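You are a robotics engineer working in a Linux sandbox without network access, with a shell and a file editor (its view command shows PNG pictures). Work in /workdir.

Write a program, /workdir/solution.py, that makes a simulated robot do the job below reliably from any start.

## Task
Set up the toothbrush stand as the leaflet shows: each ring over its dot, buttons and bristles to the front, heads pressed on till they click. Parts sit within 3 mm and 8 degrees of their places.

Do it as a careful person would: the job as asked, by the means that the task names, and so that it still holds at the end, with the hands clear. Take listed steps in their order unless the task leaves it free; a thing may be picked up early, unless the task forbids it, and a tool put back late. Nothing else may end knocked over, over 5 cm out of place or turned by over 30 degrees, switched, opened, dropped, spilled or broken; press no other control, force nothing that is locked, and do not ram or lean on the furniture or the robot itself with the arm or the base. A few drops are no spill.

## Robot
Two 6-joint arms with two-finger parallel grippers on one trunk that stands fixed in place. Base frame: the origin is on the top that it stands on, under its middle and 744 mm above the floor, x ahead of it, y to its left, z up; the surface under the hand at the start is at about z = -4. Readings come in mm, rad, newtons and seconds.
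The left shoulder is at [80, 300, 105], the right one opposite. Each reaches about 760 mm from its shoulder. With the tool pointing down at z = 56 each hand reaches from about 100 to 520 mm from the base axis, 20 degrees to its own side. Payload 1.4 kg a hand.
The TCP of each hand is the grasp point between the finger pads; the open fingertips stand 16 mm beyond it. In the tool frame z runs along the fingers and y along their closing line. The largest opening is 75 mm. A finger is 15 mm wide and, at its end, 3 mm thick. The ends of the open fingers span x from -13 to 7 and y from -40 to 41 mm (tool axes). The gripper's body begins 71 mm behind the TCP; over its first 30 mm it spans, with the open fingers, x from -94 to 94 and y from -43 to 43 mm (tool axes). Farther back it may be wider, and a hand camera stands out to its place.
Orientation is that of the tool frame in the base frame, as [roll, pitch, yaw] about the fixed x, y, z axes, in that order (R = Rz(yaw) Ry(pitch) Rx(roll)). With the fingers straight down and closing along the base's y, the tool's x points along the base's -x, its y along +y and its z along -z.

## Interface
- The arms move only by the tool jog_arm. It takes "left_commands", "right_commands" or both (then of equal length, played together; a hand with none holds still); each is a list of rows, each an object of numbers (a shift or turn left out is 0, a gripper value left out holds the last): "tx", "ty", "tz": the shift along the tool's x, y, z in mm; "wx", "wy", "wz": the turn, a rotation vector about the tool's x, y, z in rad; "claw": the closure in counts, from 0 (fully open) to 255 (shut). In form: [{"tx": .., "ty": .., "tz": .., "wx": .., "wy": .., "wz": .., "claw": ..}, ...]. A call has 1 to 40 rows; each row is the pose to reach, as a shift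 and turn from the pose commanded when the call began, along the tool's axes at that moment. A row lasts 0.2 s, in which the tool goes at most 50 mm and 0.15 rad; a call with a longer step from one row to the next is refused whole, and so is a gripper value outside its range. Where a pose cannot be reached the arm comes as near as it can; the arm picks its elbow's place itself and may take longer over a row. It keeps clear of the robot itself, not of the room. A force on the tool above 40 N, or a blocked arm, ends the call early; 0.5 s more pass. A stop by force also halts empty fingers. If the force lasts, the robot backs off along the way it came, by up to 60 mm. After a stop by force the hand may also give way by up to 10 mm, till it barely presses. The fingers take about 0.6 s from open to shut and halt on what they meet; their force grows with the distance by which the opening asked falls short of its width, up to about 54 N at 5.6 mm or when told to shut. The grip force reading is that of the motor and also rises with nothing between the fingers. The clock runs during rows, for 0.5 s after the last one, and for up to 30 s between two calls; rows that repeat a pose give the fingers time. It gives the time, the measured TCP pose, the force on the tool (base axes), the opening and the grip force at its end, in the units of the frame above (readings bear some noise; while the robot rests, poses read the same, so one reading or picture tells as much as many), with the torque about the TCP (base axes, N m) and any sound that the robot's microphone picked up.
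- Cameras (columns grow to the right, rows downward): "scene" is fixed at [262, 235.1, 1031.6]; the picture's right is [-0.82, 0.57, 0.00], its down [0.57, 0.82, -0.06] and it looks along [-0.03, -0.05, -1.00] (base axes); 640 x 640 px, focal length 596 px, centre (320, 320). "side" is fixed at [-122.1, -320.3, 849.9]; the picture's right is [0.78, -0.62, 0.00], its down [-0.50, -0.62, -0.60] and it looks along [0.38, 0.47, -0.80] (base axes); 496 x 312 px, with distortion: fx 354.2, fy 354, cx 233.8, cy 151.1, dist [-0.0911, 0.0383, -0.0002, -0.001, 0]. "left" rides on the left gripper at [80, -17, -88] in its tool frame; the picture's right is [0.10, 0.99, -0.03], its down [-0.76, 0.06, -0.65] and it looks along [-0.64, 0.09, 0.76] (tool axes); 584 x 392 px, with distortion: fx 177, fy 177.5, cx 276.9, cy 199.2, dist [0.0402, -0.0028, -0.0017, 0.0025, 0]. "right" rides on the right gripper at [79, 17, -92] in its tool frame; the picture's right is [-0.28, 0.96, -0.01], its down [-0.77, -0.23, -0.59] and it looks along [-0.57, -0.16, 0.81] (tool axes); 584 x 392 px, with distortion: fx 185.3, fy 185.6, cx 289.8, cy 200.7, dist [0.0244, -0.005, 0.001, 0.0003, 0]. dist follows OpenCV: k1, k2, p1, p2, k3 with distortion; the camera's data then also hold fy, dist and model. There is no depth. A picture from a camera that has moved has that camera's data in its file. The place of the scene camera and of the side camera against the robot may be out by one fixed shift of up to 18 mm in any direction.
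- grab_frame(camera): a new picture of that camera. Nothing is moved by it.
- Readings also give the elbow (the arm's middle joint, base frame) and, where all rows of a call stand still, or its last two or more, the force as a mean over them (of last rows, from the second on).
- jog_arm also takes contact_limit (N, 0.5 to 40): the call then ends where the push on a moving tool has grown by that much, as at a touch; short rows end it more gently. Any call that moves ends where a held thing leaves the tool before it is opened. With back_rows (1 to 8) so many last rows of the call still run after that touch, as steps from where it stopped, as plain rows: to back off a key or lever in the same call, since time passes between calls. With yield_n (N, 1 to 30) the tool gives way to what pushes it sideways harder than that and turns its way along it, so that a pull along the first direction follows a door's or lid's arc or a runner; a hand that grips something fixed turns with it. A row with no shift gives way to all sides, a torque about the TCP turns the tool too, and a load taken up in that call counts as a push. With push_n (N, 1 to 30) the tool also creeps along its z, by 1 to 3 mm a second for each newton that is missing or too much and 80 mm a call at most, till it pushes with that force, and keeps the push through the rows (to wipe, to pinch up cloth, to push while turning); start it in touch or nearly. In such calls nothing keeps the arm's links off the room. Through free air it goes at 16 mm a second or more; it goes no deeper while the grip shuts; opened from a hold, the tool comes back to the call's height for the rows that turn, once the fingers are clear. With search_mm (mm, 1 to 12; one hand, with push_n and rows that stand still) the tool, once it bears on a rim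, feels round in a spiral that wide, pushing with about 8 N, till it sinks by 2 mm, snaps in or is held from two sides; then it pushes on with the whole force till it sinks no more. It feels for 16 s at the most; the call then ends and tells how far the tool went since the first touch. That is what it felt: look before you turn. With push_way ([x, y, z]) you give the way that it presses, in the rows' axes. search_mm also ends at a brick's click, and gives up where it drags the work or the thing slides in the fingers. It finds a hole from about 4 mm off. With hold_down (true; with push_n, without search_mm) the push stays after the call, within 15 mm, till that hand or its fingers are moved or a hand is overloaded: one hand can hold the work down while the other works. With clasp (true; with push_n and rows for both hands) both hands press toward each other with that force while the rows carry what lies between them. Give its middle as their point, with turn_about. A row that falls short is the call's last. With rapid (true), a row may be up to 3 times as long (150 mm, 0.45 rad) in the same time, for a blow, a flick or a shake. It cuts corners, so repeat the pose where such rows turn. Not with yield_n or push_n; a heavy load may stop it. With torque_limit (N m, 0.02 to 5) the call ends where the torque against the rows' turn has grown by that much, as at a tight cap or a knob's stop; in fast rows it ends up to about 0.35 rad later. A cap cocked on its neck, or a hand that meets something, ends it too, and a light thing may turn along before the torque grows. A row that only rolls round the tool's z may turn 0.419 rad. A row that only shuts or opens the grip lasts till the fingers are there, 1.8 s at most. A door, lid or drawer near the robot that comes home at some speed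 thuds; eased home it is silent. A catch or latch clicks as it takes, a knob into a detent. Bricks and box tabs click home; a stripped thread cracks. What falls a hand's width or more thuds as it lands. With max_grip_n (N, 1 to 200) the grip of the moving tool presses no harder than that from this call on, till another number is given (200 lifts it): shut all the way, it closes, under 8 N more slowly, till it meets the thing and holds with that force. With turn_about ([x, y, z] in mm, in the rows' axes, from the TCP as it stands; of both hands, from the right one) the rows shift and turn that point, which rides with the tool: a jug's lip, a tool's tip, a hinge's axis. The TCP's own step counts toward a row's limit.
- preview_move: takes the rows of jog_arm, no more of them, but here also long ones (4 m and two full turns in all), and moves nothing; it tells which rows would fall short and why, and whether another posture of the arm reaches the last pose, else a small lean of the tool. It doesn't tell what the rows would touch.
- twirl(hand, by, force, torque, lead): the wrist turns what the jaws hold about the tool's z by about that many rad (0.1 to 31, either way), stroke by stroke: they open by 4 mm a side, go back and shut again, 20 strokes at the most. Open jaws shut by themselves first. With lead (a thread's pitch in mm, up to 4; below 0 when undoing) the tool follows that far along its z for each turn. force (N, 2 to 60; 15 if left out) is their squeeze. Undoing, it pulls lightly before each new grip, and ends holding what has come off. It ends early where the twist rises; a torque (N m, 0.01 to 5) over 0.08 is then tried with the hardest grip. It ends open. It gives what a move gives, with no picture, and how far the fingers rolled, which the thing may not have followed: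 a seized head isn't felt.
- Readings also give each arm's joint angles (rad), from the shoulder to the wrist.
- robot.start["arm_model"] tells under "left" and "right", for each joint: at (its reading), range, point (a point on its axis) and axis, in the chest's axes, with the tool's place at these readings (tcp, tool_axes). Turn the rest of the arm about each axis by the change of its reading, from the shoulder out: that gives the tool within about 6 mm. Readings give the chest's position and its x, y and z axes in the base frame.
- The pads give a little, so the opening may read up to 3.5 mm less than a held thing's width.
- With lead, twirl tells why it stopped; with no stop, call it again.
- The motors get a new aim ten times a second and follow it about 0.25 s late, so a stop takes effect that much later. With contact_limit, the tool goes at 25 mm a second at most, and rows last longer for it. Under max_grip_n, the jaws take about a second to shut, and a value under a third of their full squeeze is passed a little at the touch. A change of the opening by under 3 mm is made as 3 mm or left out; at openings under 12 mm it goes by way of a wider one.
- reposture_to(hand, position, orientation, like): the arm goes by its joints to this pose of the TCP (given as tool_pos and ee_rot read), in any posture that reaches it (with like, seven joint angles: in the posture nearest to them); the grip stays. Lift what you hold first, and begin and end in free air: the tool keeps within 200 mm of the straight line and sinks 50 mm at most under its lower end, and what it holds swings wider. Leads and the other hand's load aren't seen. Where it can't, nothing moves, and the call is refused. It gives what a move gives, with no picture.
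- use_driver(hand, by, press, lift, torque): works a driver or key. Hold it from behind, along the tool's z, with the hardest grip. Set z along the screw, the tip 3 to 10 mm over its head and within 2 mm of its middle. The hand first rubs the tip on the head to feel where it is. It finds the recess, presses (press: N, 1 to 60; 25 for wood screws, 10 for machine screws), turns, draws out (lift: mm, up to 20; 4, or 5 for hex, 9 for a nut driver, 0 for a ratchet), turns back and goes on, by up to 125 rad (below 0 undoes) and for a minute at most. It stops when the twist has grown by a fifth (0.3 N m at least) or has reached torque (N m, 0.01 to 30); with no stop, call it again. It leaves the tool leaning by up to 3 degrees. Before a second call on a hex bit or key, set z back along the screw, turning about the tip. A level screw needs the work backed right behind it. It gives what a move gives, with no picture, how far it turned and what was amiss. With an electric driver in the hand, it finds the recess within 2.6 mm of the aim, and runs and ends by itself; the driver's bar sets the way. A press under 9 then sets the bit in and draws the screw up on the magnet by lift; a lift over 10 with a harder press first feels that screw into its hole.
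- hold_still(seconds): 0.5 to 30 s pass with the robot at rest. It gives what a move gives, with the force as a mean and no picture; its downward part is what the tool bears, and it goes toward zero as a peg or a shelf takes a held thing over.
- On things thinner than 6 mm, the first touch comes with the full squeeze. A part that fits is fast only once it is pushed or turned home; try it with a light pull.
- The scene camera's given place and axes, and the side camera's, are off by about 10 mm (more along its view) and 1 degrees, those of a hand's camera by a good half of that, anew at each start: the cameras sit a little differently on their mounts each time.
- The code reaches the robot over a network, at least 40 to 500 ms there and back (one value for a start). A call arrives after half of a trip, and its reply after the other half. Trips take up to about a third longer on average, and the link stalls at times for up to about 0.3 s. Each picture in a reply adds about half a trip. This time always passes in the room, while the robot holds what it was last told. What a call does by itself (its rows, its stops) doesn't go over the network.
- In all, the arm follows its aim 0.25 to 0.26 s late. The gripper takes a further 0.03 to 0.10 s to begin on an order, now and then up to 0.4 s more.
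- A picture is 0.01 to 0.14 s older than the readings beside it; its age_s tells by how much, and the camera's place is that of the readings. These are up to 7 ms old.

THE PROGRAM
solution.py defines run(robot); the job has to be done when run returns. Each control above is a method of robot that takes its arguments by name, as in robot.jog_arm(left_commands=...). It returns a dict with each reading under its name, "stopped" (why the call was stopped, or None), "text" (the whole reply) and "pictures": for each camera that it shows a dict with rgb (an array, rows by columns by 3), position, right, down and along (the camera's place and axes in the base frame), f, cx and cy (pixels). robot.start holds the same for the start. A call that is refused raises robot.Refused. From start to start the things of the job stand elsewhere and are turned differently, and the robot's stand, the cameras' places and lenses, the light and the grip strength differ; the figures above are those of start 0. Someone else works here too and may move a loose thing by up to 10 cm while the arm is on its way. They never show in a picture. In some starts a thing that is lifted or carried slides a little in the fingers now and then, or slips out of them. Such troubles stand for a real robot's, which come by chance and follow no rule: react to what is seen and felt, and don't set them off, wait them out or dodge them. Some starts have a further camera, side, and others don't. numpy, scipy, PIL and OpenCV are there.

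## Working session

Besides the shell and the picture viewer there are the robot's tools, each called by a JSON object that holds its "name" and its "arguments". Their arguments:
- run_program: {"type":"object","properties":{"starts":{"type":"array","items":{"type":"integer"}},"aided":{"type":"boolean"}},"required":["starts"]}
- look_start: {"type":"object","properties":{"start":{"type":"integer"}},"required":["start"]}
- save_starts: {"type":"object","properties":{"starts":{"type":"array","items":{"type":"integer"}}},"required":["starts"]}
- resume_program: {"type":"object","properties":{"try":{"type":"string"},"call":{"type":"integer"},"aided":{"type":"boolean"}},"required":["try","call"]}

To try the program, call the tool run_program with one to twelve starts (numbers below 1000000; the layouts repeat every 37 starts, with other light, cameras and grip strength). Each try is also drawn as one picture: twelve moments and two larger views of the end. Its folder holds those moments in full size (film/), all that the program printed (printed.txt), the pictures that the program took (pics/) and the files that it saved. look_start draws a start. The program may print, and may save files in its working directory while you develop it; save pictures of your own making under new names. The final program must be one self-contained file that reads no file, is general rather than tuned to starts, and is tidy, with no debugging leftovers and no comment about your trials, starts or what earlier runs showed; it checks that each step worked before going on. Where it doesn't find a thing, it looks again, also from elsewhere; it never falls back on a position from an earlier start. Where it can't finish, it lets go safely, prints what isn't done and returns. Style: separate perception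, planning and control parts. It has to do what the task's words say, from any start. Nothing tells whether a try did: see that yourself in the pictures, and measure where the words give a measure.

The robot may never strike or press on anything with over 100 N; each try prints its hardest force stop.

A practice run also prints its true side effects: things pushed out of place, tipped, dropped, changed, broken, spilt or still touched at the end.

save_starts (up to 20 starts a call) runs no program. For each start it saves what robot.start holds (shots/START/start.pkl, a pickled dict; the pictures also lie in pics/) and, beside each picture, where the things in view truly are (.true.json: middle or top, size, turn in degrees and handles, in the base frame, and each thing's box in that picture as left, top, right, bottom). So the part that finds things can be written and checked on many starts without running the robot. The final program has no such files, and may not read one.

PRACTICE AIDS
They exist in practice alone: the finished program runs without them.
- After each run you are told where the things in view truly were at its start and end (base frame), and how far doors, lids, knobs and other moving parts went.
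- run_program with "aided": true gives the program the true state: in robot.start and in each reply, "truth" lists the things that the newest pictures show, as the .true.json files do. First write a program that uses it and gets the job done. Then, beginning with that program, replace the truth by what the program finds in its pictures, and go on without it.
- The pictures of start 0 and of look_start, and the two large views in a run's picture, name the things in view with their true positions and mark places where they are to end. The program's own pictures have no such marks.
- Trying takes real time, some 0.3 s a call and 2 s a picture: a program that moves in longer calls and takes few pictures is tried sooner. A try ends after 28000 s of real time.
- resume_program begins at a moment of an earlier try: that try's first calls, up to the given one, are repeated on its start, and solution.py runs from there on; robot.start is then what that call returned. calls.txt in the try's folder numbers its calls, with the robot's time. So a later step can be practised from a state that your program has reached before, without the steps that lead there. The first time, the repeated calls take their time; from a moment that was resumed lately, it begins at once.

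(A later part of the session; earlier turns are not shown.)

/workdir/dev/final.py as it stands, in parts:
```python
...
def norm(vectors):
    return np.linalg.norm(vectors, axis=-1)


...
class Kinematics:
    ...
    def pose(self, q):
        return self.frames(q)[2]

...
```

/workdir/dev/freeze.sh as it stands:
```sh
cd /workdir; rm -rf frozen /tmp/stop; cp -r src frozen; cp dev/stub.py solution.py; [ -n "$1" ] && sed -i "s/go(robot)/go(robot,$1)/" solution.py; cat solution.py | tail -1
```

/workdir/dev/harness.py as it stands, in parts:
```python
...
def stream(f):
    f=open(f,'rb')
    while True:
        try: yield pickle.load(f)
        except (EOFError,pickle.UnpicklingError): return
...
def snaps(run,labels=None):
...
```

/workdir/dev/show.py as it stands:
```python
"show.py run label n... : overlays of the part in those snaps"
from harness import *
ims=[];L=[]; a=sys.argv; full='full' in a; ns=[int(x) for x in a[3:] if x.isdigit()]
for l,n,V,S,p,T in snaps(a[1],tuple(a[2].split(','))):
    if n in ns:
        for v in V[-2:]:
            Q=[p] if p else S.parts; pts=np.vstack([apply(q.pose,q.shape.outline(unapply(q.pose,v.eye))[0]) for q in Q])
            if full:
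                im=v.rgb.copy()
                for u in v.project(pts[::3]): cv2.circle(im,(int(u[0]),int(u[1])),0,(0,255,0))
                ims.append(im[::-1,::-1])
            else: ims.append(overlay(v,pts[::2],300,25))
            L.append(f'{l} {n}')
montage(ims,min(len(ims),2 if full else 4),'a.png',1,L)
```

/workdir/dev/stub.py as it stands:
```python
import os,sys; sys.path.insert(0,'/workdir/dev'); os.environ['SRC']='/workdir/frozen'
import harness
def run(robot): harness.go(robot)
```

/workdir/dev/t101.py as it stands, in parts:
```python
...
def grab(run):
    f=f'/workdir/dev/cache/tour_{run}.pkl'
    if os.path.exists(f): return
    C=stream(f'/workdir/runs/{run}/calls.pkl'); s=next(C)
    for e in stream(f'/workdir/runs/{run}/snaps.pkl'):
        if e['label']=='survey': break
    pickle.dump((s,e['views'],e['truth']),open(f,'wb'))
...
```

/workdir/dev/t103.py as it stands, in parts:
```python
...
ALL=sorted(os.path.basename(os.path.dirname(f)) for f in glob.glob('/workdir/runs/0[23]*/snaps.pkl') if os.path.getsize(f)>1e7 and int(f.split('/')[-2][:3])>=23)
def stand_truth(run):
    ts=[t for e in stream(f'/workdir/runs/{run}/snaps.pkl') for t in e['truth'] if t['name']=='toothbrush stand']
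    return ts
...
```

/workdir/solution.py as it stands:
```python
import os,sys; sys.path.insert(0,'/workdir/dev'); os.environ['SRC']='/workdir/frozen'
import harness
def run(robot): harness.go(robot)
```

```bash
cd /workdir; sh dev/freeze.sh
```

```text
def run(robot): harness.go(robot)
```

{"name": "run_program", "arguments": {"starts": [44,45,46,48,49,51,52,53,55,57,58], "aided": true}}

```text
start 44: the program ran to its end; ended at 1584 s after 707 calls; force stops 0; side effects: none; picture: runs/032_start44/film.png
truly, at the start (base frame, mm): toothbrush handle middle [159.0, 451.0, 82.0], turned 153.0 degrees; pink ring middle [237.0, 386.0, 10.0], turned -162.0 degrees; brush cover middle [221.0, -205.0, 20.0], turned -95.0 degrees; toothbrush handle middle [233.0, 458.0, 82.0], turned 140.0 degrees; teal ring middle [316.0, 392.0, 10.0], turned -164.0 degrees; brush cover middle [343.0, -240.0, 11.0], turned 70.0 degrees; toothbrush handle middle [306.0, 465.0, 82.0], turned -35.0 degrees; yellow ring middle [192.0, 361.0, 10.0], turned -140.0 degrees; brush cover middle [422.0, -100.0, 20.0], turned -170.0 degrees; mint rinsing cup middle [396.0, 163.0, 44.0], turned -154.0 degrees; mint rinsing cup middle [349.0, 21.0, 44.0], turned -9.0 degrees; brush head middle [230.0, -152.0, 42.0], turned -140.0 degrees; brush head middle [285.0, -146.0, 42.0], turned 2.0 degrees; brush head middle [375.0, -138.0, 42.0], turned -115.0 degrees; blue pyjama shorts middle [329.0, -397.0, 30.0], its own corners (two of the hem, then the upper outer ends) [[323.0, -445.0, -2.0], [440.0, -429.0, -2.0], [444.0, -319.0, 1.0], [293.0, -307.0, 0.0]], the middle of its top edge [403.0, -369.0, -2.0], 19% lying open; toothbrush leaflet middle [560.0, 236.0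, 137.0], turned -85.0 degrees
truly, at the end (base frame, mm): toothbrush handle middle [239.0, 202.0, 100.0], turned -85.0 degrees; pink ring middle [239.0, 201.0, 152.0], turned -135.0 degrees; brush cover middle [238.0, 202.0, 218.0], turned 105.0 degrees; toothbrush handle middle [249.0, 91.0, 100.0], turned -84.0 degrees; teal ring middle [244.0, 147.0, 152.0], turned -158.0 degrees; brush cover middle [242.0, 147.0, 218.0], turned -149.0 degrees; toothbrush handle middle [244.0, 146.0, 100.0], turned -85.0 degrees; yellow ring middle [249.0, 91.0, 152.0], turned -119.0 degrees; brush cover middle [248.0, 91.0, 218.0], turned 170.0 degrees; mint rinsing cup middle [221.0, 269.0, 62.0], turned -51.0 degrees; mint rinsing cup middle [245.0, 22.0, 62.0], turned -56.0 degrees; brush head middle [242.0, 146.0, 192.0], turned -86.0 degrees; brush head middle [248.0, 91.0, 192.0], turned -85.0 degrees; brush head middle [238.0, 202.0, 192.0], turned -84.0 degrees; blue pyjama shorts middle [329.0, -397.0, 30.0], its own corners (two of the hem, then the upper outer ends) [[323.0, -445.0, -2.0], [440.0, -429.0, -2.0], [444.0, -319.0, 1.0], [293.0, -307.0, 0.0]], the middle of its top edge [403.0, -369.0, -2.0], 19% lying open; green coupling middle [133.0, 642.0, 14.0], turned -39.0 degrees
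[505] blue cover (left): the left arm was stopped: stopped in row 15 (left hand): the held thing left the tool; the commanded pose is no
[707] The toothbrush stand is set up.
calls 707 cpu 168 real 1909 mem 315

start 45: the program ran to its end; ended at 1439 s after 667 calls; force stops 0; side effects: none; picture: runs/032_start45/film.png
truly, at the start (base frame, mm): toothbrush handle middle [254.0, 168.0, 78.0], turned 86.0 degrees; pink ring middle [234.0, 110.0, 7.0], turned 131.0 degrees; brush cover middle [147.0, -477.0, 16.0], turned -13.0 degrees; toothbrush handle middle [327.0, 158.0, 78.0], turned 33.0 degrees; teal ring middle [373.0, 79.0, 7.0], turned 94.0 degrees; brush cover middle [253.0, -401.0, 16.0], turned 4.0 degrees; toothbrush handle middle [400.0, 149.0, 78.0], turned 55.0 degrees; yellow ring middle [312.0, 77.0, 7.0], turned -124.0 degrees; brush cover middle [368.0, -397.0, 16.0], turned 154.0 degrees; mint rinsing cup middle [390.0, -190.0, 41.0], turned -130.0 degrees; mint rinsing cup middle [354.0, -312.0, 41.0], turned -165.0 degrees; brush head middle [194.0, -439.0, 39.0], turned -27.0 degrees; brush head middle [246.0, -435.0, 39.0], turned -93.0 degrees; brush head middle [333.0, -466.0, 39.0], turned -139.0 degrees; pink coupling middle [398.0, 335.0, 11.0], turned -82.0 degrees; orange coupling middle [298.0, 301.0, 11.0], turned -141.0 degrees
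truly, at the end (base frame, mm): toothbrush handle middle [276.0, -92.0, 96.0], turned -97.0 degrees; pink ring middle [276.0, -91.0, 147.0], turned 94.0 degrees; brush cover middle [261.0, -201.0, 213.0], turned 77.0 degrees; toothbrush handle middle [262.0, -201.0, 96.0], turned -96.0 degrees; teal ring middle [270.0, -147.0, 147.0], turned 74.0 degrees; brush cover middle [274.0, -92.0, 213.0], turned 79.0 degrees; toothbrush handle middle [270.0, -147.0, 96.0], turned -98.0 degrees; yellow ring middle [263.0, -201.0, 147.0], turned -157.0 degrees; brush cover middle [267.0, -148.0, 213.0], turned 110.0 degrees; mint rinsing cup middle [241.0, -268.0, 58.0], turned 170.0 degrees; mint rinsing cup middle [274.0, -23.0, 58.0], turned -150.0 degrees; brush head middle [261.0, -201.0, 188.0], turned -96.0 degrees; brush head middle [268.0, -147.0, 188.0], turned -97.0 degrees; brush head middle [275.0, -92.0, 188.0], turned -97.0 degrees; green coupling middle [247.0, 362.0, 11.0], turned -59.0 degrees; blue pyjama shorts middle [232.0, -695.0, 26.0], its own corners (two of the hem, then the upper outer ends) [[216.0, -741.0, -5.0], [334.0, -751.0, -5.0], [361.0, -644.0, -2.0], [216.0, -600.0, -3.0]], the middle of its top edge [311.0, -684.0, -5.0], 19% lying open
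[470] blue cover (middle): the right arm was stopped: stopped in row 37 (right hand): the held thing left the tool; the commanded pose i
[550] blue cover (right): the right arm was stopped: stopped in row 11 (right hand): the held thing left the tool; the commanded pose is
[667] The toothbrush stand is set up.
calls 667 cpu 176 real 1854 mem 329

start 46: the program ran to its end; ended at 1239 s after 609 calls; force stops 0; side effects: none; picture: runs/032_start46/film.png
truly, at the start (base frame, mm): toothbrush handle middle [231.0, 392.0, 75.0], turned 135.0 degrees; pink ring middle [219.0, 328.0, 6.0], turned -173.0 degrees; brush cover middle [337.0, -142.0, 15.0], turned -16.0 degrees; toothbrush handle middle [301.0, 391.0, 75.0], turned 64.0 degrees; teal ring middle [350.0, 321.0, 6.0], turned -59.0 degrees; brush cover middle [194.0, -26.0, 15.0], turned -176.0 degrees; toothbrush handle middle [372.0, 390.0, 75.0], turned -167.0 degrees; yellow ring middle [277.0, 302.0, 6.0], turned -100.0 degrees; brush cover middle [419.0, -105.0, 15.0], turned -37.0 degrees; mint rinsing cup middle [440.0, 189.0, 39.0], turned 158.0 degrees; mint rinsing cup middle [444.0, 21.0, 39.0], turned -101.0 degrees; brush head middle [211.0, -226.0, 37.0], turned -112.0 degrees; brush head middle [287.0, -191.0, 37.0], turned -39.0 degrees; brush head middle [340.0, -186.0, 37.0], turned -106.0 degrees; blue pyjama shorts middle [296.0, -456.0, 26.0], its own corners (two of the hem, then the upper outer ends) [[285.0, -503.0, -5.0], [403.0, -500.0, -5.0], [419.0, -391.0, -2.0], [270.0, -363.0, -4.0]], the middle of its top edge [373.0, -436.0, -5.0], 19% lying open; toothbrush work board middle [428.0, 91.0, 4.0], turned -91.0 degrees
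truly, at the end (base frame, mm): toothbrush handle middle [279.0, 93.0, 92.0], turned -91.0 degrees; pink ring middle [280.0, 147.0, 141.0], turned -122.0 degrees; brush cover middle [277.0, 94.0, 205.0], turned 58.0 degrees; toothbrush handle middle [278.0, 41.0, 92.0], turned -91.0 degrees; teal ring middle [279.0, 94.0, 141.0], turned -156.0 degrees; brush cover middle [279.0, 147.0, 205.0], turned 145.0 degrees; toothbrush handle middle [280.0, 146.0, 92.0], turned -93.0 degrees; yellow ring middle [278.0, 41.0, 141.0], turned -64.0 degrees; brush cover middle [277.0, 41.0, 205.0], turned 22.0 degrees; mint rinsing cup middle [266.0, -26.0, 56.0], turned 172.0 degrees; mint rinsing cup middle [271.0, 213.0, 56.0], turned -124.0 degrees; brush head middle [279.0, 146.0, 181.0], turned -92.0 degrees; brush head middle [278.0, 93.0, 181.0], turned -92.0 degrees; brush head middle [277.0, 41.0, 181.0], turned -90.0 degrees; blue pyjama shorts middle [296.0, -456.0, 26.0], its own corners (two of the hem, then the upper outer ends) [[285.0, -503.0, -5.0], [403.0, -500.0, -5.0], [419.0, -391.0, -2.0], [270.0, -363.0, -4.0]], the middle of its top edge [373.0, -436.0, -5.0], 19% lying open; green coupling middle [202.0, 573.0, 10.0], turned -101.0 degrees
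[609] The toothbrush stand is set up.
calls 609 cpu 131 real 1626 mem 334

start 48: the program ran to its end; ended at 1914 s after 960 calls; force stops 0; side effects: none; picture: runs/032_start48/film.png
truly, at the start (base frame, mm): toothbrush handle middle [204.0, 387.0, 80.0], turned -156.0 degrees; pink ring middle [259.0, 306.0, 9.0], turned -1.0 degrees; brush cover middle [32.0, -129.0, 10.0], turned 166.0 degrees; toothbrush handle middle [276.0, 389.0, 80.0], turned 38.0 degrees; teal ring middle [177.0, 297.0, 9.0], turned -76.0 degrees; brush cover middle [149.0, -276.0, 10.0], turned -110.0 degrees; toothbrush handle middle [349.0, 390.0, 80.0], turned -151.0 degrees; yellow ring middle [346.0, 311.0, 9.0], turned 104.0 degrees; brush cover middle [431.0, -76.0, 19.0], turned 168.0 degrees; mint rinsing cup middle [401.0, 171.0, 43.0], turned 166.0 degrees; mint rinsing cup middle [391.0, -160.0, 43.0], turned -110.0 degrees; brush head middle [188.0, -236.0, 41.0], turned -99.0 degrees; brush head middle [298.0, -207.0, 41.0], turned -151.0 degrees; brush head middle [346.0, -215.0, 41.0], turned -73.0 degrees; blue pyjama shorts middle [304.0, -464.0, 29.0], its own corners (two of the hem, then the upper outer ends) [[295.0, -512.0, -2.0], [413.0, -504.0, -2.0], [425.0, -395.0, 1.0], [275.0, -372.0, -1.0]], the middle of its top edge [381.0, -442.0, -2.0], 19% lying open; toothbrush leaflet middle [579.0, 148.0, 133.0], turned -89.0 degrees
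truly, at the end (base frame, mm): toothbrush handle middle [265.0, 84.0, 97.0], turned -90.0 degrees; pink ring middle [264.0, 139.0, 148.0], turned 44.0 degrees; brush cover middle [263.0, 29.0, 213.0], turned 54.0 degrees; toothbrush handle middle [265.0, 30.0, 97.0], turned -89.0 degrees; teal ring middle [265.0, 84.0, 148.0], turned 42.0 degrees; brush cover middle [262.0, 84.0, 213.0], turned 35.0 degrees; toothbrush handle middle [264.0, 138.0, 97.0], turned -90.0 degrees; yellow ring middle [266.0, 30.0, 148.0], turned 112.0 degrees; brush cover middle [262.0, 138.0, 213.0], turned -161.0 degrees; mint rinsing cup middle [251.0, 204.0, 60.0], turned 129.0 degrees; mint rinsing cup middle [256.0, -37.0, 60.0], turned -38.0 degrees; brush head middle [263.0, 84.0, 188.0], turned -89.0 degrees; brush head middle [262.0, 138.0, 188.0], turned -90.0 degrees; brush head middle [264.0, 30.0, 188.0], turned -88.0 degrees; blue pyjama shorts middle [304.0, -464.0, 29.0], its own corners (two of the hem, then the upper outer ends) [[295.0, -512.0, -2.0], [413.0, -504.0, -2.0], [425.0, -395.0, 1.0], [275.0, -372.0, -1.0]], the middle of its top edge [381.0, -442.0, -2.0], 19% lying open; green coupling middle [174.0, 591.0, 13.0], turned -110.0 degrees
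[555] blue cover (middle): the right arm was stopped: stopped in row 19 (right hand): the held thing left the tool; the commanded pose i
[662] blue cover (middle): the blue cover does not go down
[840] blue cover (right): the right arm was stopped: stopped in row 24 (right hand): the held thing left the tool; the commanded pose is
[960] The toothbrush stand is set up.
calls 960 cpu 298 real 2447 mem 327

start 49: the program ran to its end; ended at 1346 s after 692 calls; force stops 0; side effects: none; picture: runs/032_start49/film.png
truly, at the start (base frame, mm): toothbrush handle middle [145.0, 451.0, 76.0], turned 14.0 degrees; pink ring middle [166.0, 359.0, 8.0], turned -128.0 degrees; brush cover middle [306.0, -55.0, 17.0], turned 107.0 degrees; toothbrush handle middle [214.0, 464.0, 76.0], turned -145.0 degrees; teal ring middle [307.0, 374.0, 8.0], turned -166.0 degrees; brush cover middle [74.0, -40.0, 8.0], turned -57.0 degrees; toothbrush handle middle [284.0, 476.0, 76.0], turned -111.0 degrees; yellow ring middle [220.0, 381.0, 8.0], turned -133.0 degrees; brush cover middle [413.0, -27.0, 17.0], turned 161.0 degrees; mint rinsing cup middle [331.0, 189.0, 41.0], turned 104.0 degrees; mint rinsing cup middle [341.0, 114.0, 41.0], turned 171.0 degrees; brush head middle [255.0, -107.0, 38.0], turned -82.0 degrees; brush head middle [314.0, -133.0, 38.0], turned -77.0 degrees; brush head middle [398.0, -86.0, 38.0], turned -79.0 degrees; pink coupling middle [203.0, 682.0, 12.0], turned -86.0 degrees; orange coupling middle [178.0, 585.0, 12.0], turned -28.0 degrees
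truly, at the end (base frame, mm): toothbrush handle middle [258.0, 117.0, 93.0], turned -80.0 degrees; pink ring middle [240.0, 221.0, 142.0], turned -80.0 degrees; brush cover middle [237.0, 221.0, 206.0], turned 118.0 degrees; toothbrush handle middle [249.0, 169.0, 93.0], turned -86.0 degrees; teal ring middle [249.0, 170.0, 142.0], turned -162.0 degrees; brush cover middle [256.0, 117.0, 206.0], turned 124.0 degrees; toothbrush handle middle [239.0, 221.0, 93.0], turned -82.0 degrees; yellow ring middle [257.0, 118.0, 142.0], turned -146.0 degrees; brush cover middle [247.0, 170.0, 206.0], turned 148.0 degrees; mint rinsing cup middle [218.0, 283.0, 57.0], turned 84.0 degrees; mint rinsing cup middle [258.0, 51.0, 57.0], turned 83.0 degrees; brush head middle [238.0, 221.0, 181.0], turned -80.0 degrees; brush head middle [256.0, 117.0, 181.0], turned -81.0 degrees; brush head middle [248.0, 169.0, 181.0], turned -78.0 degrees; blue pyjama shorts middle [369.0, -367.0, 28.0], its own corners (two of the hem, then the upper outer ends) [[368.0, -416.0, -3.0], [483.0, -390.0, -3.0], [478.0, -280.0, 0.0], [326.0, -280.0, -2.0]], the middle of its top edge [441.0, -333.0, -3.0], 19% lying open; orange coupling middle [178.0, 585.0, 12.0], turned -28.0 degrees
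[692] The toothbrush stand is set up.
calls 692 cpu 156 real 1777 mem 331

start 51: the program ran to its end; ended at 1398 s after 635 calls; force stops 0; side effects: none; picture: runs/032_start51/film.png
truly, at the start (base frame, mm): toothbrush handle middle [194.0, 475.0, 82.0], turned 152.0 degrees; pink ring middle [203.0, 375.0, 10.0], turned 89.0 degrees; brush cover middle [329.0, -76.0, 19.0], turned 87.0 degrees; toothbrush handle middle [268.0, 475.0, 82.0], turned -125.0 degrees; teal ring middle [274.0, 402.0, 10.0], turned -133.0 degrees; brush cover middle [197.0, -234.0, 10.0], turned -159.0 degrees; toothbrush handle middle [342.0, 476.0, 82.0], turned 23.0 degrees; yellow ring middle [329.0, 408.0, 10.0], turned 30.0 degrees; brush cover middle [444.0, -75.0, 19.0], turned -155.0 degrees; mint rinsing cup middle [387.0, 414.0, 44.0], turned -116.0 degrees; mint rinsing cup middle [394.0, 42.0, 44.0], turned -50.0 degrees; brush head middle [205.0, -132.0, 42.0], turned -156.0 degrees; brush head middle [275.0, -134.0, 42.0], turned -99.0 degrees; brush head middle [337.0, -164.0, 42.0], turned -128.0 degrees; blue pyjama shorts middle [289.0, -385.0, 29.0], its own corners (two of the hem, then the upper outer ends) [[279.0, -433.0, -2.0], [397.0, -426.0, -2.0], [410.0, -317.0, 1.0], [261.0, -292.0, 0.0]], the middle of its top edge [366.0, -363.0, -2.0], 19% lying open; toothbrush work board middle [408.0, 165.0, 8.0], turned -90.0 degrees
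truly, at the end (base frame, mm): toothbrush handle middle [252.0, 219.0, 99.0], turned -89.0 degrees; pink ring middle [252.0, 220.0, 151.0], turned 128.0 degrees; brush cover middle [250.0, 219.0, 218.0], turned 87.0 degrees; toothbrush handle middle [252.0, 164.0, 99.0], turned -89.0 degrees; teal ring middle [252.0, 163.0, 151.0], turned 101.0 degrees; brush cover middle [251.0, 109.0, 218.0], turned -31.0 degrees; toothbrush handle middle [252.0, 109.0, 99.0], turned -89.0 degrees; yellow ring middle [252.0, 109.0, 151.0], turned 82.0 degrees; brush cover middle [250.0, 164.0, 218.0], turned -88.0 degrees; mint rinsing cup middle [241.0, 40.0, 62.0], turned 162.0 degrees; mint rinsing cup middle [239.0, 287.0, 62.0], turned 62.0 degrees; brush head middle [250.0, 219.0, 192.0], turned -89.0 degrees; brush head middle [251.0, 109.0, 192.0], turned -92.0 degrees; brush head middle [250.0, 164.0, 192.0], turned -90.0 degrees; blue pyjama shorts middle [289.0, -385.0, 29.0], its own corners (two of the hem, then the upper outer ends) [[279.0, -433.0, -2.0], [397.0, -426.0, -2.0], [410.0, -317.0, 1.0], [261.0, -292.0, 0.0]], the middle of its top edge [366.0, -363.0, -2.0], 19% lying open; green coupling middle [170.0, 641.0, 14.0], turned -100.0 degrees
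[635] The toothbrush stand is set up.
calls 635 cpu 154 real 1773 mem 323

start 52: the program ran to its end; ended at 1746 s after 851 calls; force stops 0; side effects: none; picture: runs/032_start52/film.png
truly, at the start (base frame, mm): toothbrush handle middle [240.0, 185.0, 82.0], turned 47.0 degrees; pink ring middle [236.0, 106.0, 13.0], turned -165.0 degrees; brush cover middle [201.0, -506.0, 13.0], turned 119.0 degrees; toothbrush handle middle [311.0, 189.0, 82.0], turned 176.0 degrees; teal ring middle [295.0, 90.0, 13.0], turned 46.0 degrees; brush cover middle [413.0, -480.0, 13.0], turned 81.0 degrees; toothbrush handle middle [383.0, 193.0, 82.0], turned -112.0 degrees; yellow ring middle [360.0, 101.0, 13.0], turned 28.0 degrees; brush cover middle [421.0, -220.0, 22.0], turned -105.0 degrees; mint rinsing cup middle [450.0, -72.0, 46.0], turned -174.0 degrees; mint rinsing cup middle [458.0, -277.0, 46.0], turned -159.0 degrees; brush head middle [257.0, -433.0, 44.0], turned -115.0 degrees; brush head middle [345.0, -397.0, 44.0], turned -27.0 degrees; brush head middle [418.0, -393.0, 44.0], turned -66.0 degrees; inlet block middle [458.0, 412.0, 48.0], turned -87.0 degrees; orange coupling middle [294.0, 365.0, 17.0], turned -96.0 degrees
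truly, at the end (base frame, mm): toothbrush handle middle [313.0, -165.0, 99.0], turned -88.0 degrees; pink ring middle [307.0, -59.0, 149.0], turned 131.0 degrees; brush cover middle [311.0, -165.0, 213.0], turned 170.0 degrees; toothbrush handle middle [307.0, -59.0, 99.0], turned -87.0 degrees; teal ring middle [310.0, -112.0, 149.0], turned 2.0 degrees; brush cover middle [306.0, -59.0, 213.0], turned 114.0 degrees; toothbrush handle middle [310.0, -112.0, 99.0], turned -87.0 degrees; yellow ring middle [312.0, -165.0, 149.0], turned 0.0 degrees; brush cover middle [308.0, -112.0, 213.0], turned 33.0 degrees; mint rinsing cup middle [306.0, -233.0, 63.0], turned -164.0 degrees; mint rinsing cup middle [292.0, 6.0, 63.0], turned -96.0 degrees; brush head middle [305.0, -59.0, 188.0], turned -88.0 degrees; brush head middle [309.0, -112.0, 188.0], turned -89.0 degrees; brush head middle [311.0, -165.0, 188.0], turned -88.0 degrees; blue coupling middle [244.0, 423.0, 17.0], turned -96.0 degrees; green coupling middle [201.0, 361.0, 17.0], turned -96.0 degrees
[97] white handle (right): a straight move is out of the left arm's reach
[571] blue cover (left): the right arm was stopped: stopped in row 17 (right hand): the held thing left the tool; the commanded pose is 
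[704] blue cover (middle): the blue cover does not go down
[707] blue cover (middle): the right arm was stopped: stopped in row 23 (right hand): the held thing left the tool; the commanded pose i
[851] The toothbrush stand is set up.
calls 851 cpu 184 real 2208 mem 332

start 53: the program ran to its end; ended at 1212 s after 599 calls; force stops 0; side effects: none; picture: runs/032_start53/film.png
truly, at the start (base frame, mm): toothbrush handle middle [194.0, 392.0, 83.0], turned -20.0 degrees; pink ring middle [192.0, 324.0, 13.0], turned 161.0 degrees; brush cover middle [373.0, -7.0, 22.0], turned 163.0 degrees; toothbrush handle middle [266.0, 402.0, 83.0], turned -79.0 degrees; teal ring middle [282.0, 319.0, 13.0], turned 98.0 degrees; brush cover middle [227.0, -166.0, 22.0], turned 63.0 degrees; toothbrush handle middle [339.0, 411.0, 83.0], turned 70.0 degrees; yellow ring middle [323.0, 336.0, 13.0], turned 86.0 degrees; brush cover middle [487.0, -59.0, 22.0], turned -53.0 degrees; mint rinsing cup middle [403.0, 54.0, 46.0], turned 159.0 degrees; mint rinsing cup middle [488.0, -147.0, 46.0], turned 69.0 degrees; brush head middle [286.0, -212.0, 44.0], turned -131.0 degrees; brush head middle [363.0, -196.0, 44.0], turned -92.0 degrees; brush head middle [392.0, -199.0, 44.0], turned -52.0 degrees; blue pyjama shorts middle [393.0, -445.0, 32.0], its own corners (two of the hem, then the upper outer ends) [[389.0, -493.0, 1.0], [505.0, -472.0, 1.0], [504.0, -362.0, 4.0], [353.0, -356.0, 2.0]], the middle of its top edge [466.0, -413.0, 1.0], 19% lying open; toothbrush work board middle [442.0, 116.0, 11.0], turned -82.0 degrees
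truly, at the end (base frame, mm): toothbrush handle middle [289.0, 95.0, 101.0], turned -82.0 degrees; pink ring middle [282.0, 149.0, 152.0], turned 72.0 degrees; brush cover middle [281.0, 150.0, 217.0], turned 103.0 degrees; toothbrush handle middle [282.0, 149.0, 101.0], turned -82.0 degrees; teal ring middle [290.0, 96.0, 152.0], turned 129.0 degrees; brush cover middle [288.0, 96.0, 217.0], turned 160.0 degrees; toothbrush handle middle [297.0, 42.0, 101.0], turned -82.0 degrees; yellow ring middle [297.0, 42.0, 152.0], turned 12.0 degrees; brush cover middle [294.0, 42.0, 217.0], turned -8.0 degrees; mint rinsing cup middle [262.0, 215.0, 64.0], turned 173.0 degrees; mint rinsing cup middle [295.0, -28.0, 64.0], turned 136.0 degrees; brush head middle [281.0, 149.0, 192.0], turned -84.0 degrees; brush head middle [288.0, 95.0, 192.0], turned -81.0 degrees; brush head middle [295.0, 42.0, 192.0], turned -84.0 degrees; green coupling middle [132.0, 570.0, 16.0], turned -117.0 degrees; orange coupling middle [259.0, 555.0, 16.0], turned -115.0 degrees
[599] The toothbrush stand is set up.
calls 599 cpu 129 real 1570 mem 333

start 55: the program ran to its end; ended at 2086 s after 825 calls; force stops 0; side effects: none; picture: runs/032_start55/film.png
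truly, at the start (base frame, mm): toothbrush handle middle [310.0, 416.0, 73.0], turned 129.0 degrees; pink ring middle [280.0, 357.0, 6.0], turned -175.0 degrees; brush cover middle [274.0, -122.0, 15.0], turned -29.0 degrees; toothbrush handle middle [379.0, 404.0, 73.0], turned 32.0 degrees; teal ring middle [379.0, 300.0, 6.0], turned -116.0 degrees; brush cover middle [135.0, 6.0, 6.0], turned 4.0 degrees; toothbrush handle middle [448.0, 393.0, 73.0], turned 122.0 degrees; yellow ring middle [426.0, 328.0, 6.0], turned -33.0 degrees; brush cover middle [443.0, -127.0, 15.0], turned -78.0 degrees; mint rinsing cup middle [473.0, 93.0, 38.0], turned 12.0 degrees; mint rinsing cup middle [415.0, -74.0, 38.0], turned 103.0 degrees; brush head middle [230.0, -145.0, 36.0], turned -69.0 degrees; brush head middle [278.0, -187.0, 36.0], turned -167.0 degrees; brush head middle [358.0, -199.0, 36.0], turned -101.0 degrees; blue pyjama shorts middle [250.0, -428.0, 26.0], its own corners (two of the hem, then the upper outer ends) [[233.0, -474.0, -6.0], [350.0, -487.0, -5.0], [381.0, -382.0, -2.0], [238.0, -332.0, -4.0]], the middle of its top edge [329.0, -420.0, -5.0], 19% lying open; toothbrush stand middle [304.0, 119.0, 20.0], turned -99.0 degrees
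truly, at the end (base frame, mm): toothbrush handle middle [323.0, 168.0, 90.0], turned -100.0 degrees; pink ring middle [324.0, 169.0, 139.0], turned 85.0 degrees; brush cover middle [312.0, 118.0, 202.0], turned -32.0 degrees; toothbrush handle middle [307.0, 66.0, 90.0], turned -100.0 degrees; teal ring middle [315.0, 117.0, 139.0], turned -171.0 degrees; brush cover middle [322.0, 169.0, 202.0], turned 83.0 degrees; toothbrush handle middle [315.0, 117.0, 90.0], turned -99.0 degrees; yellow ring middle [307.0, 66.0, 139.0], turned -79.0 degrees; brush cover middle [305.0, 66.0, 202.0], turned -102.0 degrees; mint rinsing cup middle [323.0, 235.0, 55.0], turned -20.0 degrees; mint rinsing cup middle [285.0, 2.0, 55.0], turned 154.0 degrees; brush head middle [322.0, 169.0, 178.0], turned -99.0 degrees; brush head middle [314.0, 118.0, 178.0], turned -98.0 degrees; brush head middle [305.0, 67.0, 178.0], turned -99.0 degrees; blue pyjama shorts middle [250.0, -428.0, 26.0], its own corners (two of the hem, then the upper outer ends) [[233.0, -474.0, -6.0], [350.0, -487.0, -5.0], [381.0, -382.0, -2.0], [238.0, -332.0, -4.0]], the middle of its top edge [329.0, -420.0, -5.0], 19% lying open; green coupling middle [308.0, 629.0, 10.0], turned -76.0 degrees
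[293] white head (left): the fingers missed the white head
[331] white head (left): the white head is not where it should be
[825] The toothbrush stand is set up.
calls 825 cpu 352 real 2583 mem 325

start 57: the program ran to its end; ended at 1592 s after 684 calls; force stops 0; side effects: none; picture: runs/032_start57/film.png
truly, at the start (base frame, mm): toothbrush handle middle [227.0, 32.0, 82.0], turned -155.0 degrees; pink ring middle [252.0, -61.0, 10.0], turned 40.0 degrees; brush cover middle [230.0, -582.0, 20.0], turned 26.0 degrees; toothbrush handle middle [302.0, 38.0, 82.0], turned -69.0 degrees; teal ring middle [285.0, -45.0, 10.0], turned 96.0 degrees; brush cover middle [240.0, -461.0, 20.0], turned -40.0 degrees; toothbrush handle middle [377.0, 44.0, 82.0], turned 129.0 degrees; yellow ring middle [389.0, -36.0, 10.0], turned 174.0 degrees; brush cover middle [420.0, -353.0, 20.0], turned -157.0 degrees; mint rinsing cup middle [427.0, -204.0, 45.0], turned 6.0 degrees; mint rinsing cup middle [492.0, -466.0, 45.0], turned 90.0 degrees; brush head middle [250.0, -595.0, 42.0], turned -85.0 degrees; brush head middle [323.0, -581.0, 42.0], turned -122.0 degrees; brush head middle [427.0, -569.0, 42.0], turned -96.0 degrees; inlet block middle [450.0, 252.0, 45.0], turned -85.0 degrees; pink coupling middle [330.0, 265.0, 14.0], turned -95.0 degrees
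truly, at the end (base frame, mm): toothbrush handle middle [304.0, -220.0, 100.0], turned -86.0 degrees; pink ring middle [305.0, -220.0, 153.0], turned 45.0 degrees; brush cover middle [303.0, -220.0, 220.0], turned 75.0 degrees; toothbrush handle middle [313.0, -332.0, 100.0], turned -86.0 degrees; teal ring middle [309.0, -276.0, 153.0], turned 78.0 degrees; brush cover middle [307.0, -276.0, 220.0], turned -70.0 degrees; toothbrush handle middle [309.0, -276.0, 100.0], turned -85.0 degrees; yellow ring middle [313.0, -332.0, 153.0], turned 126.0 degrees; brush cover middle [311.0, -333.0, 220.0], turned -166.0 degrees; mint rinsing cup middle [288.0, -153.0, 63.0], turned 92.0 degrees; mint rinsing cup middle [306.0, -402.0, 63.0], turned -10.0 degrees; brush head middle [307.0, -276.0, 194.0], turned -87.0 degrees; brush head middle [302.0, -221.0, 194.0], turned -88.0 degrees; brush head middle [311.0, -332.0, 194.0], turned -85.0 degrees; blue coupling middle [236.0, 257.0, 14.0], turned -95.0 degrees; toothbrush stand middle [297.0, -277.0, 26.0], turned -85.0 degrees
[561] blue cover (right): the blue cover seems to have been moved
[684] The toothbrush stand is set up.
calls 684 cpu 204 real 2034 mem 329

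start 58: the program ran to its end; ended at 1551 s after 678 calls; force stops 0; side effects: none; picture: runs/032_start58/film.png
truly, at the start (base frame, mm): toothbrush handle middle [211.0, 345.0, 75.0], turned -177.0 degrees; pink ring middle [289.0, 256.0, 4.0], turned -48.0 degrees; brush cover middle [388.0, -341.0, 4.0], turned -145.0 degrees; toothbrush handle middle [284.0, 354.0, 75.0], turned -90.0 degrees; teal ring middle [231.0, 234.0, 4.0], turned -173.0 degrees; brush cover middle [295.0, -333.0, 4.0], turned -119.0 degrees; toothbrush handle middle [357.0, 364.0, 75.0], turned 67.0 degrees; yellow ring middle [348.0, 280.0, 4.0], turned -79.0 degrees; brush cover middle [455.0, -160.0, 13.0], turned 50.0 degrees; mint rinsing cup middle [453.0, 88.0, 38.0], turned -112.0 degrees; mint rinsing cup middle [420.0, -63.0, 38.0], turned 121.0 degrees; brush head middle [275.0, -266.0, 36.0], turned -64.0 degrees; brush head middle [356.0, -238.0, 36.0], turned -75.0 degrees; brush head middle [436.0, -264.0, 36.0], turned -81.0 degrees; blue pyjama shorts middle [408.0, -495.0, 24.0], its own corners (two of the hem, then the upper outer ends) [[404.0, -543.0, -8.0], [521.0, -522.0, -8.0], [520.0, -412.0, -5.0], [369.0, -406.0, -6.0]], the middle of its top edge [482.0, -464.0, -8.0], 19% lying open; toothbrush leaflet middle [616.0, 145.0, 141.0], turned -83.0 degrees
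truly, at the end (base frame, mm): toothbrush handle middle [299.0, 100.0, 93.0], turned -83.0 degrees; pink ring middle [299.0, 100.0, 144.0], turned 49.0 degrees; brush cover middle [297.0, 100.0, 210.0], turned -32.0 degrees; toothbrush handle middle [305.0, 45.0, 93.0], turned -83.0 degrees; teal ring middle [306.0, 45.0, 144.0], turned -136.0 degrees; brush cover middle [311.0, -8.0, 210.0], turned -127.0 degrees; toothbrush handle middle [313.0, -8.0, 93.0], turned -82.0 degrees; yellow ring middle [314.0, -8.0, 144.0], turned 133.0 degrees; brush cover middle [304.0, 46.0, 210.0], turned 87.0 degrees; mint rinsing cup middle [279.0, 166.0, 55.0], turned -135.0 degrees; mint rinsing cup middle [310.0, -79.0, 55.0], turned -176.0 degrees; brush head middle [312.0, -9.0, 185.0], turned -85.0 degrees; brush head middle [298.0, 99.0, 185.0], turned -84.0 degrees; brush head middle [304.0, 45.0, 185.0], turned -82.0 degrees; green coupling middle [154.0, 450.0, 8.0], turned -25.0 degrees; pink coupling middle [254.0, 566.0, 8.0], turned -67.0 degrees
[196] yellow ring (right): the left arm was stopped: stopped in row 21 (left hand): the held thing left the tool; the commanded pose is 
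[510] blue cover (middle): the right arm was stopped: stopped in row 18 (right hand): the held thing left the tool; the commanded pose i
[678] The toothbrush stand is set up.
calls 678 cpu 181 real 1902 mem 334
```

```bash
cd /workdir/runs; grep -a "verify white handle\|found white handle.* 9[0-9]\]" 032_start49/log.txt | cut -c1-150; awk '$1>=283 && $1<=420' 032_start55/log.txt | grep -av "press\|lower" | cut -c1-170; awk '$1>=88 && $1<=104' 032_start52/log.txt | cut -c1-170; cd ../dev; cat > t112.py <<'E'
"how the seated handles turn over time"
from harness import *
for run in sys.argv[1:]:
    last={}
    it=stream(f'/workdir/runs/{run}/calls.pkl'); next(it)
    for n,(name,k,r) in enumerate(it):
        for t in r.get('truth') or []:
            if t['name'].endswith('handle') and 86<t['centre'][2]<106 and t['tilt']<5:
                key=next((q for q in last if norm(np.subtract(q,t['centre'][:2]))<6),tuple(t['centre'][:2]))
                if key in last and abs(last[key]-t['yaw'])>1.5: print(run,n,key,last[key],'->',t['yaw'])
                if key not in last or abs(last[key]-t['yaw'])>1.5: last[key]=t['yaw']
E
python t112.py $(cd ../runs; ls -d 03[12]_*/calls.pkl | xargs dirname)
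```

```text
111    found white handle [260 118  92] y-170 t0 s0.58 {d[ 3.1  0.2 -0.8] dy-0 t0}
111 verify white handle (right) [-1.12  0.84  0.74] 0.24
149    found white handle [251 170  93] y-172 t0 s0.52 {d[ 1.5  1.2 -0.4] dy5 t0}
149 verify white handle (middle) [0.39 0.51 1.16] -1.63
184    found white handle [242 223  91] y-172 t0 s0.53 {d[ 3.2  1.7 -2.4] dy0 t0}
184 verify white handle (left) [-0.8  -0.48 -0.87] -1.50
284 watch
290 at grip white head [ 232 -144   37] y-158 t0 s0.76 {d[-46.   42.7   0.7] dy99 t0} 2.05 [-0.8  0.2 -0.6]
291 gripped 0.00 14.09 [ 0.  -0.2  0.5]
293 PRINT white head (left): the fingers missed the white head
298 search [ 232. -144.   12.]
298    guess white head [ 236 -200   10] y120 t91 s0.65 {d[-1.4  0.8  4.9] dy-96 t97}
302 examine white head [ 236 -200   10] y120 t91 s0.65 {d[-1.4  0.8  4.9] dy-96 t97}
302    found white head [ 238 -202    8] y-14 t94 s0.81 {d[ 0.5 -0.5  3.2] dy130 t97}
306 examine white head [ 360 -199   36] y170 t0 s0.74 {d[1.6 0.2 0.4] dy1 t0}
306    found white head [ 359 -200   36] y168 t0 s0.57 {d[ 1.1 -0.7 -0. ] dy-1 t0}
306 plan white head (left) right 5.53 False
309 watch
313 at grip white head [ 359 -199   36] y168 t0 s0.74 {d[ 1.3 -0.5  0.1] dy-1 t0} 1.24 [-0.6 -1.   1. ]
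314 gripped 12.10 14.09 [ 0.5  0.5 -0.2]
315 lifted None white head [ 357 -200   58] y168 t1 s0.74 {d[0.6 0.5 0.3] dy-1 t1} 12.10
327 examine white head [260 -66  36] y-143 t0 s0.74 {d[ 31.9 -23.9  27.4] dy70 t89}
327    found white head [253 -51  36] y-14 t0 s0.09 {d[24.6 -9.1 27.3] dy-161 t89}
331 examine white head [260 -66  36] y-143 t0 s0.74 {d[ 31.9 -23.9  27.4] dy70 t89}
331    found white head [252 -58  36] y-168 t0 s0.04 {d[ 24.2 -16.3  26.6] dy45 t89}
331 PRINT white head (left): the white head is not where it should be
336 search [260. -66.  12.]
336    guess white head [228 -40   9] y-127 t89 s0.75 {d[-0.2  2.3 -0. ] dy86 t89}
340 examine white head [228 -40   9] y-127 t89 s0.75 {d[-0.2  2.3 -0. ] dy86 t89}
340    found white head [228 -40  10] y-127 t89 s0.88 {d[-0.5  1.8  0.6] dy86 t89}
344 examine white head [ 278 -187   37] y101 t0 s0.74 {d[-0.3 -0.2  0.6] dy-2 t0}
344    found white head [ 278 -188   37] y103 t0 s0.65 {d[ 0.1 -1.1  1.1] dy-0 t0}
344 plan white head (left) right 10.01 False
347 watch
354 at grip white head [ 278 -188   37] y103 t0 s0.74 {d[-0.  -0.8  0.9] dy-0 t0} 1.32 [-0.5 -0.7 -0.8]
355 gripped 12.40 14.09 [-2.3  0.3 -0.6]
356 lifted None white head [ 277 -183   61] y103 t1 s0.74 {d[ 0.2 -0.8 -0.5] dy-4 t2} 12.40
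370 examine white head [ 336 -126   36] y180 t0 s0.74 {d[ 0.9  1.1 -0.4] dy-4 t0}
370    found white head [ 336 -127   36] y-176 t0 s0.61 {d[ 1.2 -0.2  0.1] dy-0 t0}
370 plan white head (middle) right 2.19 True
373 watch
377 at grip white head [ 336 -127   36] y-176 t0 s0.74 {d[ 1.1  0.2 -0. ] dy-0 t0} 0.67 [-0.5 -0.5 -0.3]
378 gripped 12.70 14.09 [ 0.1 -0.2  0.6]
379 lifted None white head [ 335 -126   60] y-176 t0 s0.74 {d[0.2 0.8 0.1] dy-1 t1} 12.70
382 in hand white head [317 118 206] y170 t3 s0.49 {d[ 1.   0.8 -2.3] dy-1 t1} 0.77 0.76 0.19 False False
382 hover white head [317 118 208] y170 t1 s0.74 {d[ 1.   0.7 -0. ] dy-1 t1} 12.70
382    target 0.94 0.68 [-0.09  1.11 -0.75] 1.28
393 down white head [317 121 186] y171 t1 s0.74 {d[ 1.2  0.9 -0.6] dy-1 t1}
400 HEARD snap None
411 examine white head [316 119 177] y170 t0 s0.74 {d[ 1.7  1.7 -1. ] dy-2 t0}
411    found white head [316 118 177] y172 t0 s0.70 {d[ 1.8  0.8 -1.1] dy-0 t0}
411 verify white head (middle) [-0.38  0.14 -1.34] 1.12
415 examine white head [228 -40   9] y-127 t89 s0.75 {d[-0.4  1.9  0.4] dy86 t89}
415    found white head [229 -41  10] y-127 t89 s0.92 {d[0.9 1.1 0.6] dy86 t89}
415 plan white head (right) right 11.99 False
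418 watch
89 watch
93 at grip white handle [382 194  83] y157 t0 s0.82 {d[-0.5  0.9  1.2] dy-1 t0} 0.74 [-0.2  0.1  0.4]
94 gripped 22.10 25.90 [-0.9  0.3  2.4]
95 lifted None white handle [380 193 109] y158 t1 s0.82 {d[-2.1  0.1  2.7] dy1 t2} 22.10
97 in hand white handle [ 307 -166  122] y-175 t6 s0.27 {d[ 8.8 -9.3  1.1] dy6 t6} 0.49 0.54 0.82 True True
97 PRINT white handle (right): a straight move is out of the left arm's reach
102 in hand white handle [172  20 102] y156 t4 s0.33 {d[  8.3 -17.9  15.8] dy-11 t11} 0.61 0.56 0.61 False False
103    lower 8.00 [-1.16  2.86 -3.86] [ 0.3 -0.9  0.2]
031_start29 174 (294.0, -119.0) -54.0 -> -99.0
031_start38 162 (265.0, 194.0) -44.0 -> -75.0
031_start39 203 (324.0, 118.0) -48.0 -> -99.0
031_start40 203 (342.0, 156.0) -52.0 -> -100.0
031_start40 493 (322.0, 48.0) -100.0 -> -102.0
032_start44 130 (250.0, 92.0) 111.0 -> -47.0
032_start44 156 (250.0, 92.0) -47.0 -> -84.0
032_start44 218 (244.0, 147.0) -80.0 -> -85.0
032_start49 418 (249.0, 169.0) -88.0 -> -86.0
032_start51 162 (250.0, 164.0) -44.0 -> -89.0
032_start57 172 (309.0, -277.0) -56.0 -> -85.0
```

```bash
cd /workdir/runs; awk '$1>=112 && $1<=149' 032_start49/log.txt | cut -c1-170; cd ../dev; python show.py 032_start49 examine 149 115 116 117 118; cd ../runs; echo; cat 02[6-8]_*/log.txt 03[012]*/log.txt | grep -a -B1 " verify white handle" | grep -a found | sed 's/.*dy\(-*[0-9]*\).*/\1/; s/^-0/0/' | sort -n | uniq -c | awk '{printf "%s:%s ",$2,$1}'; echo;  cat 02[6-8]_*/log.txt 03[012]*/log.txt | grep -a " at grip white handle" | sed 's/.*dy\(-*[0-9]*\).*/\1/; s/^-0/0/' | sort -n | uniq -c | awk '{printf "%s:%s ",$2,$1}'; echo;  cat 02[6-8]_*/log.txt 03[012]*/log.txt | grep -a " down white handle" | sed 's/.*dy\(-*[0-9]*\).*/\1/; s/^-0/0/' | sort -n | uniq -c | awk '{printf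 "%s:%s ",$2,$1}'
```

```text
116 examine white handle [218 466  75] y95 t0 s0.71 {d[ 4.1  2.1 -1.2] dy-30 t0}
116    found white handle [218 467  75] y132 t0 s0.53 {d[ 4.3  2.8 -0.8] dy7 t0}
116 plan white handle (middle) left 2.38 True
119 watch
123 at grip white handle [218 467  75] y132 t0 s0.71 {d[ 4.3  2.6 -0.9] dy7 t0} 1.36 [0.  1.  0.4]
124 gripped 23.00 25.49 [0.2 0.4 1.6]
125 lifted None white handle [219 469 104] y132 t1 s0.71 {d[ 2.1  1.5 -0.6] dy6 t1} 23.00
130 in hand white handle [250 169 109] y-173 t7 s0.52 {d[  2.8   0.4 -16.9] dy4 t1} 0.79 0.76 0.59 False False
130 hover white handle [248 169 126] y-171 t1 s0.71 {d[ 1.1  0.4 -0.4] dy6 t1} 22.60
130    target 0.91 0.84 [0.28 0.07 1.35] -1.38
131    lower 30.00 [-2.64 -1.71 -1.17] [-0.9 -0.2  0. ]
137    lower 24.50 [-2.05 -0.27 -1.97] [-0.1  0.6 -3. ]
138    lower 20.00 [-1.15 -2.16 -0.82] [ 0.   0.1 -0.4]
139    lower 13.17 [-0.97 -0.6  -0.78] [-0.9 -0.2  0.2]
140    lower 6.33 [-0.69 -0.63 -0.45] [-0.9  0.1  0.1]
141    lower -0.50 [-0.25 -0.06  0.57] [-1.3 -0.2  1.4]
142 down white handle [250 170  92] y-170 t0 s0.71 {d[ 1.3  0.3 -1. ] dy7 t1}
149 examine white handle [250 170  92] y-170 t0 s0.71 {d[ 1.3  1.3 -1. ] dy7 t0}
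149    found white handle [251 170  93] y-172 t0 s0.52 {d[ 1.5  1.2 -0.4] dy5 t0}
149 verify white handle (middle) [0.39 0.51 1.16] -1.63

-38:1 -3:1 -2:2 -1:25 0:96 1:22 2:3 3:1 5:2 6:1 8:1 11:1 
-130:1 -99:1 -96:1 -93:1 -49:1 -38:1 -31:1 -9:1 -8:1 -2:4 -1:32 0:78 1:31 2:3 5:1 6:1 7:1 8:1 11:1 93:1 100:1 144:1 165:1 
-98:1 -49:1 -43:1 -38:1 -31:1 -9:1 -8:1 -6:1 -5:1 -4:1 -3:1 -2:3 -1:32 0:65 1:30 2:3 3:2 4:4 7:1 8:1 11:1 33:1 164:1 
```

View /workdir/pics/a.png

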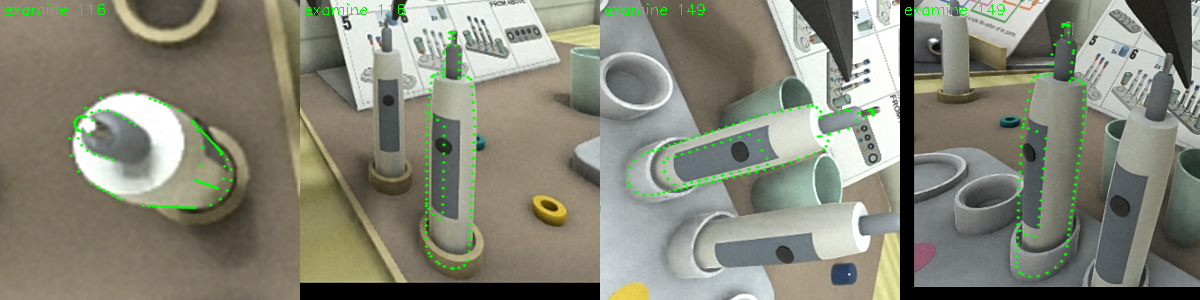

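```bash
cd /workdir/runs; for f in 02[3-8]_*/log.txt 03[012]*/log.txt; do grep -a -B1 " verify white handle" $f | grep -a -A1 "found.*dy-*\([3-9]\|[1-9][0-9]\) " | cut -c1-120 | sed "s|^|${f%/*} |"; done; cd ../dev; cat > t113.py <<'E'
"collects the close-ups of upright handles"
from t103 import *
os.makedirs('/workdir/runs/handles',exist_ok=True); out=open('/workdir/runs/handles/snaps.pkl','wb'); c=0
for run in ALL:
    if int(run[:3])<26: continue
    for e in stream(f'/workdir/runs/{run}/snaps.pkl'):
        if e['label']=='examine' and e['part'].kind.name=='handle':
            p=e['part']; ts=[t for t in e['truth'] if t['name'].endswith('handle') and norm(np.subtract(t['centre'][:2],p.pose[:2,3]))<12 and t['tilt']<3]
            if ts: e['n']=(run,e['n']); pickle.dump(e,out); c+=1
print(c)
E
python t113.py
```

```text
024_start1 146    found white handle [263 192  96] y-135 t0 s0.45 {d[-0.7 -1.5  0.7] dy6 t0}
024_start1 146 verify white handle (middle) -0.09 30.46
024_start6 149    found white handle [ 321 -116   94] y177 t0 s0.46 {d[-1.1 -1.1  2.2] dy-7 t0}
024_start6 149 verify white handle (middle) -0.02 -6.78
027_start8 343    found white handle [275 -89  96] y-77 t0 s0.53 {d[-1.7  2.8  0. ] dy8 t0}
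027_start8 343 verify white handle (left) [-1.24 -0.97  0.25] 110.45
028_start15 121    found white handle [ 311 -164  102] y180 t0 s0.56 {d[-1.4  0.8  2.6] dy-3 t0}
028_start15 121 verify white handle (right) [-0.26 -0.39 -0.16] -3.29
028_start18 114    found white handle [309  66  91] y176 t0 s0.54 {d[1.8 1.1 1.1] dy6 t0}
028_start18 114 verify white handle (right) [-1.9   0.18  0.71] 4.91
028_start19 193    found white handle [307 106  92] y-178 t0 s0.52 {d[ 1.7 -0.1  1.3] dy11 t0}
028_start19 193 verify white handle (left) [-3.    0.25  1.44] 10.70
028_start19 --
028_start19 250    found white handle [304 105  91] y175 t0 s0.60 {d[-0.2 -0.6  0.4] dy3 t0}
028_start19 250 verify white handle (left) [-0.07  1.25  0.54] 3.37
032_start44 110    found white handle [249  91 100] y-17 t0 s0.67 {d[-0.7 -1.   0.2] dy-38 t0}
032_start44 110 verify white handle (right) [-0.69 -0.17  0.24] 157.53
032_start49 149    found white handle [251 170  93] y-172 t0 s0.52 {d[ 1.5  1.2 -0.4] dy5 t0}
032_start49 149 verify white handle (middle) [0.39 0.51 1.16] -1.63
032_start52 156    found white handle [ 303 -162  102] y-172 t0 s0.50 {d[-9.3  3.   3.5] dy5 t0}
032_start52 156 verify white handle (right) [ 7.72 -4.32  1.14] 5.06
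297
```

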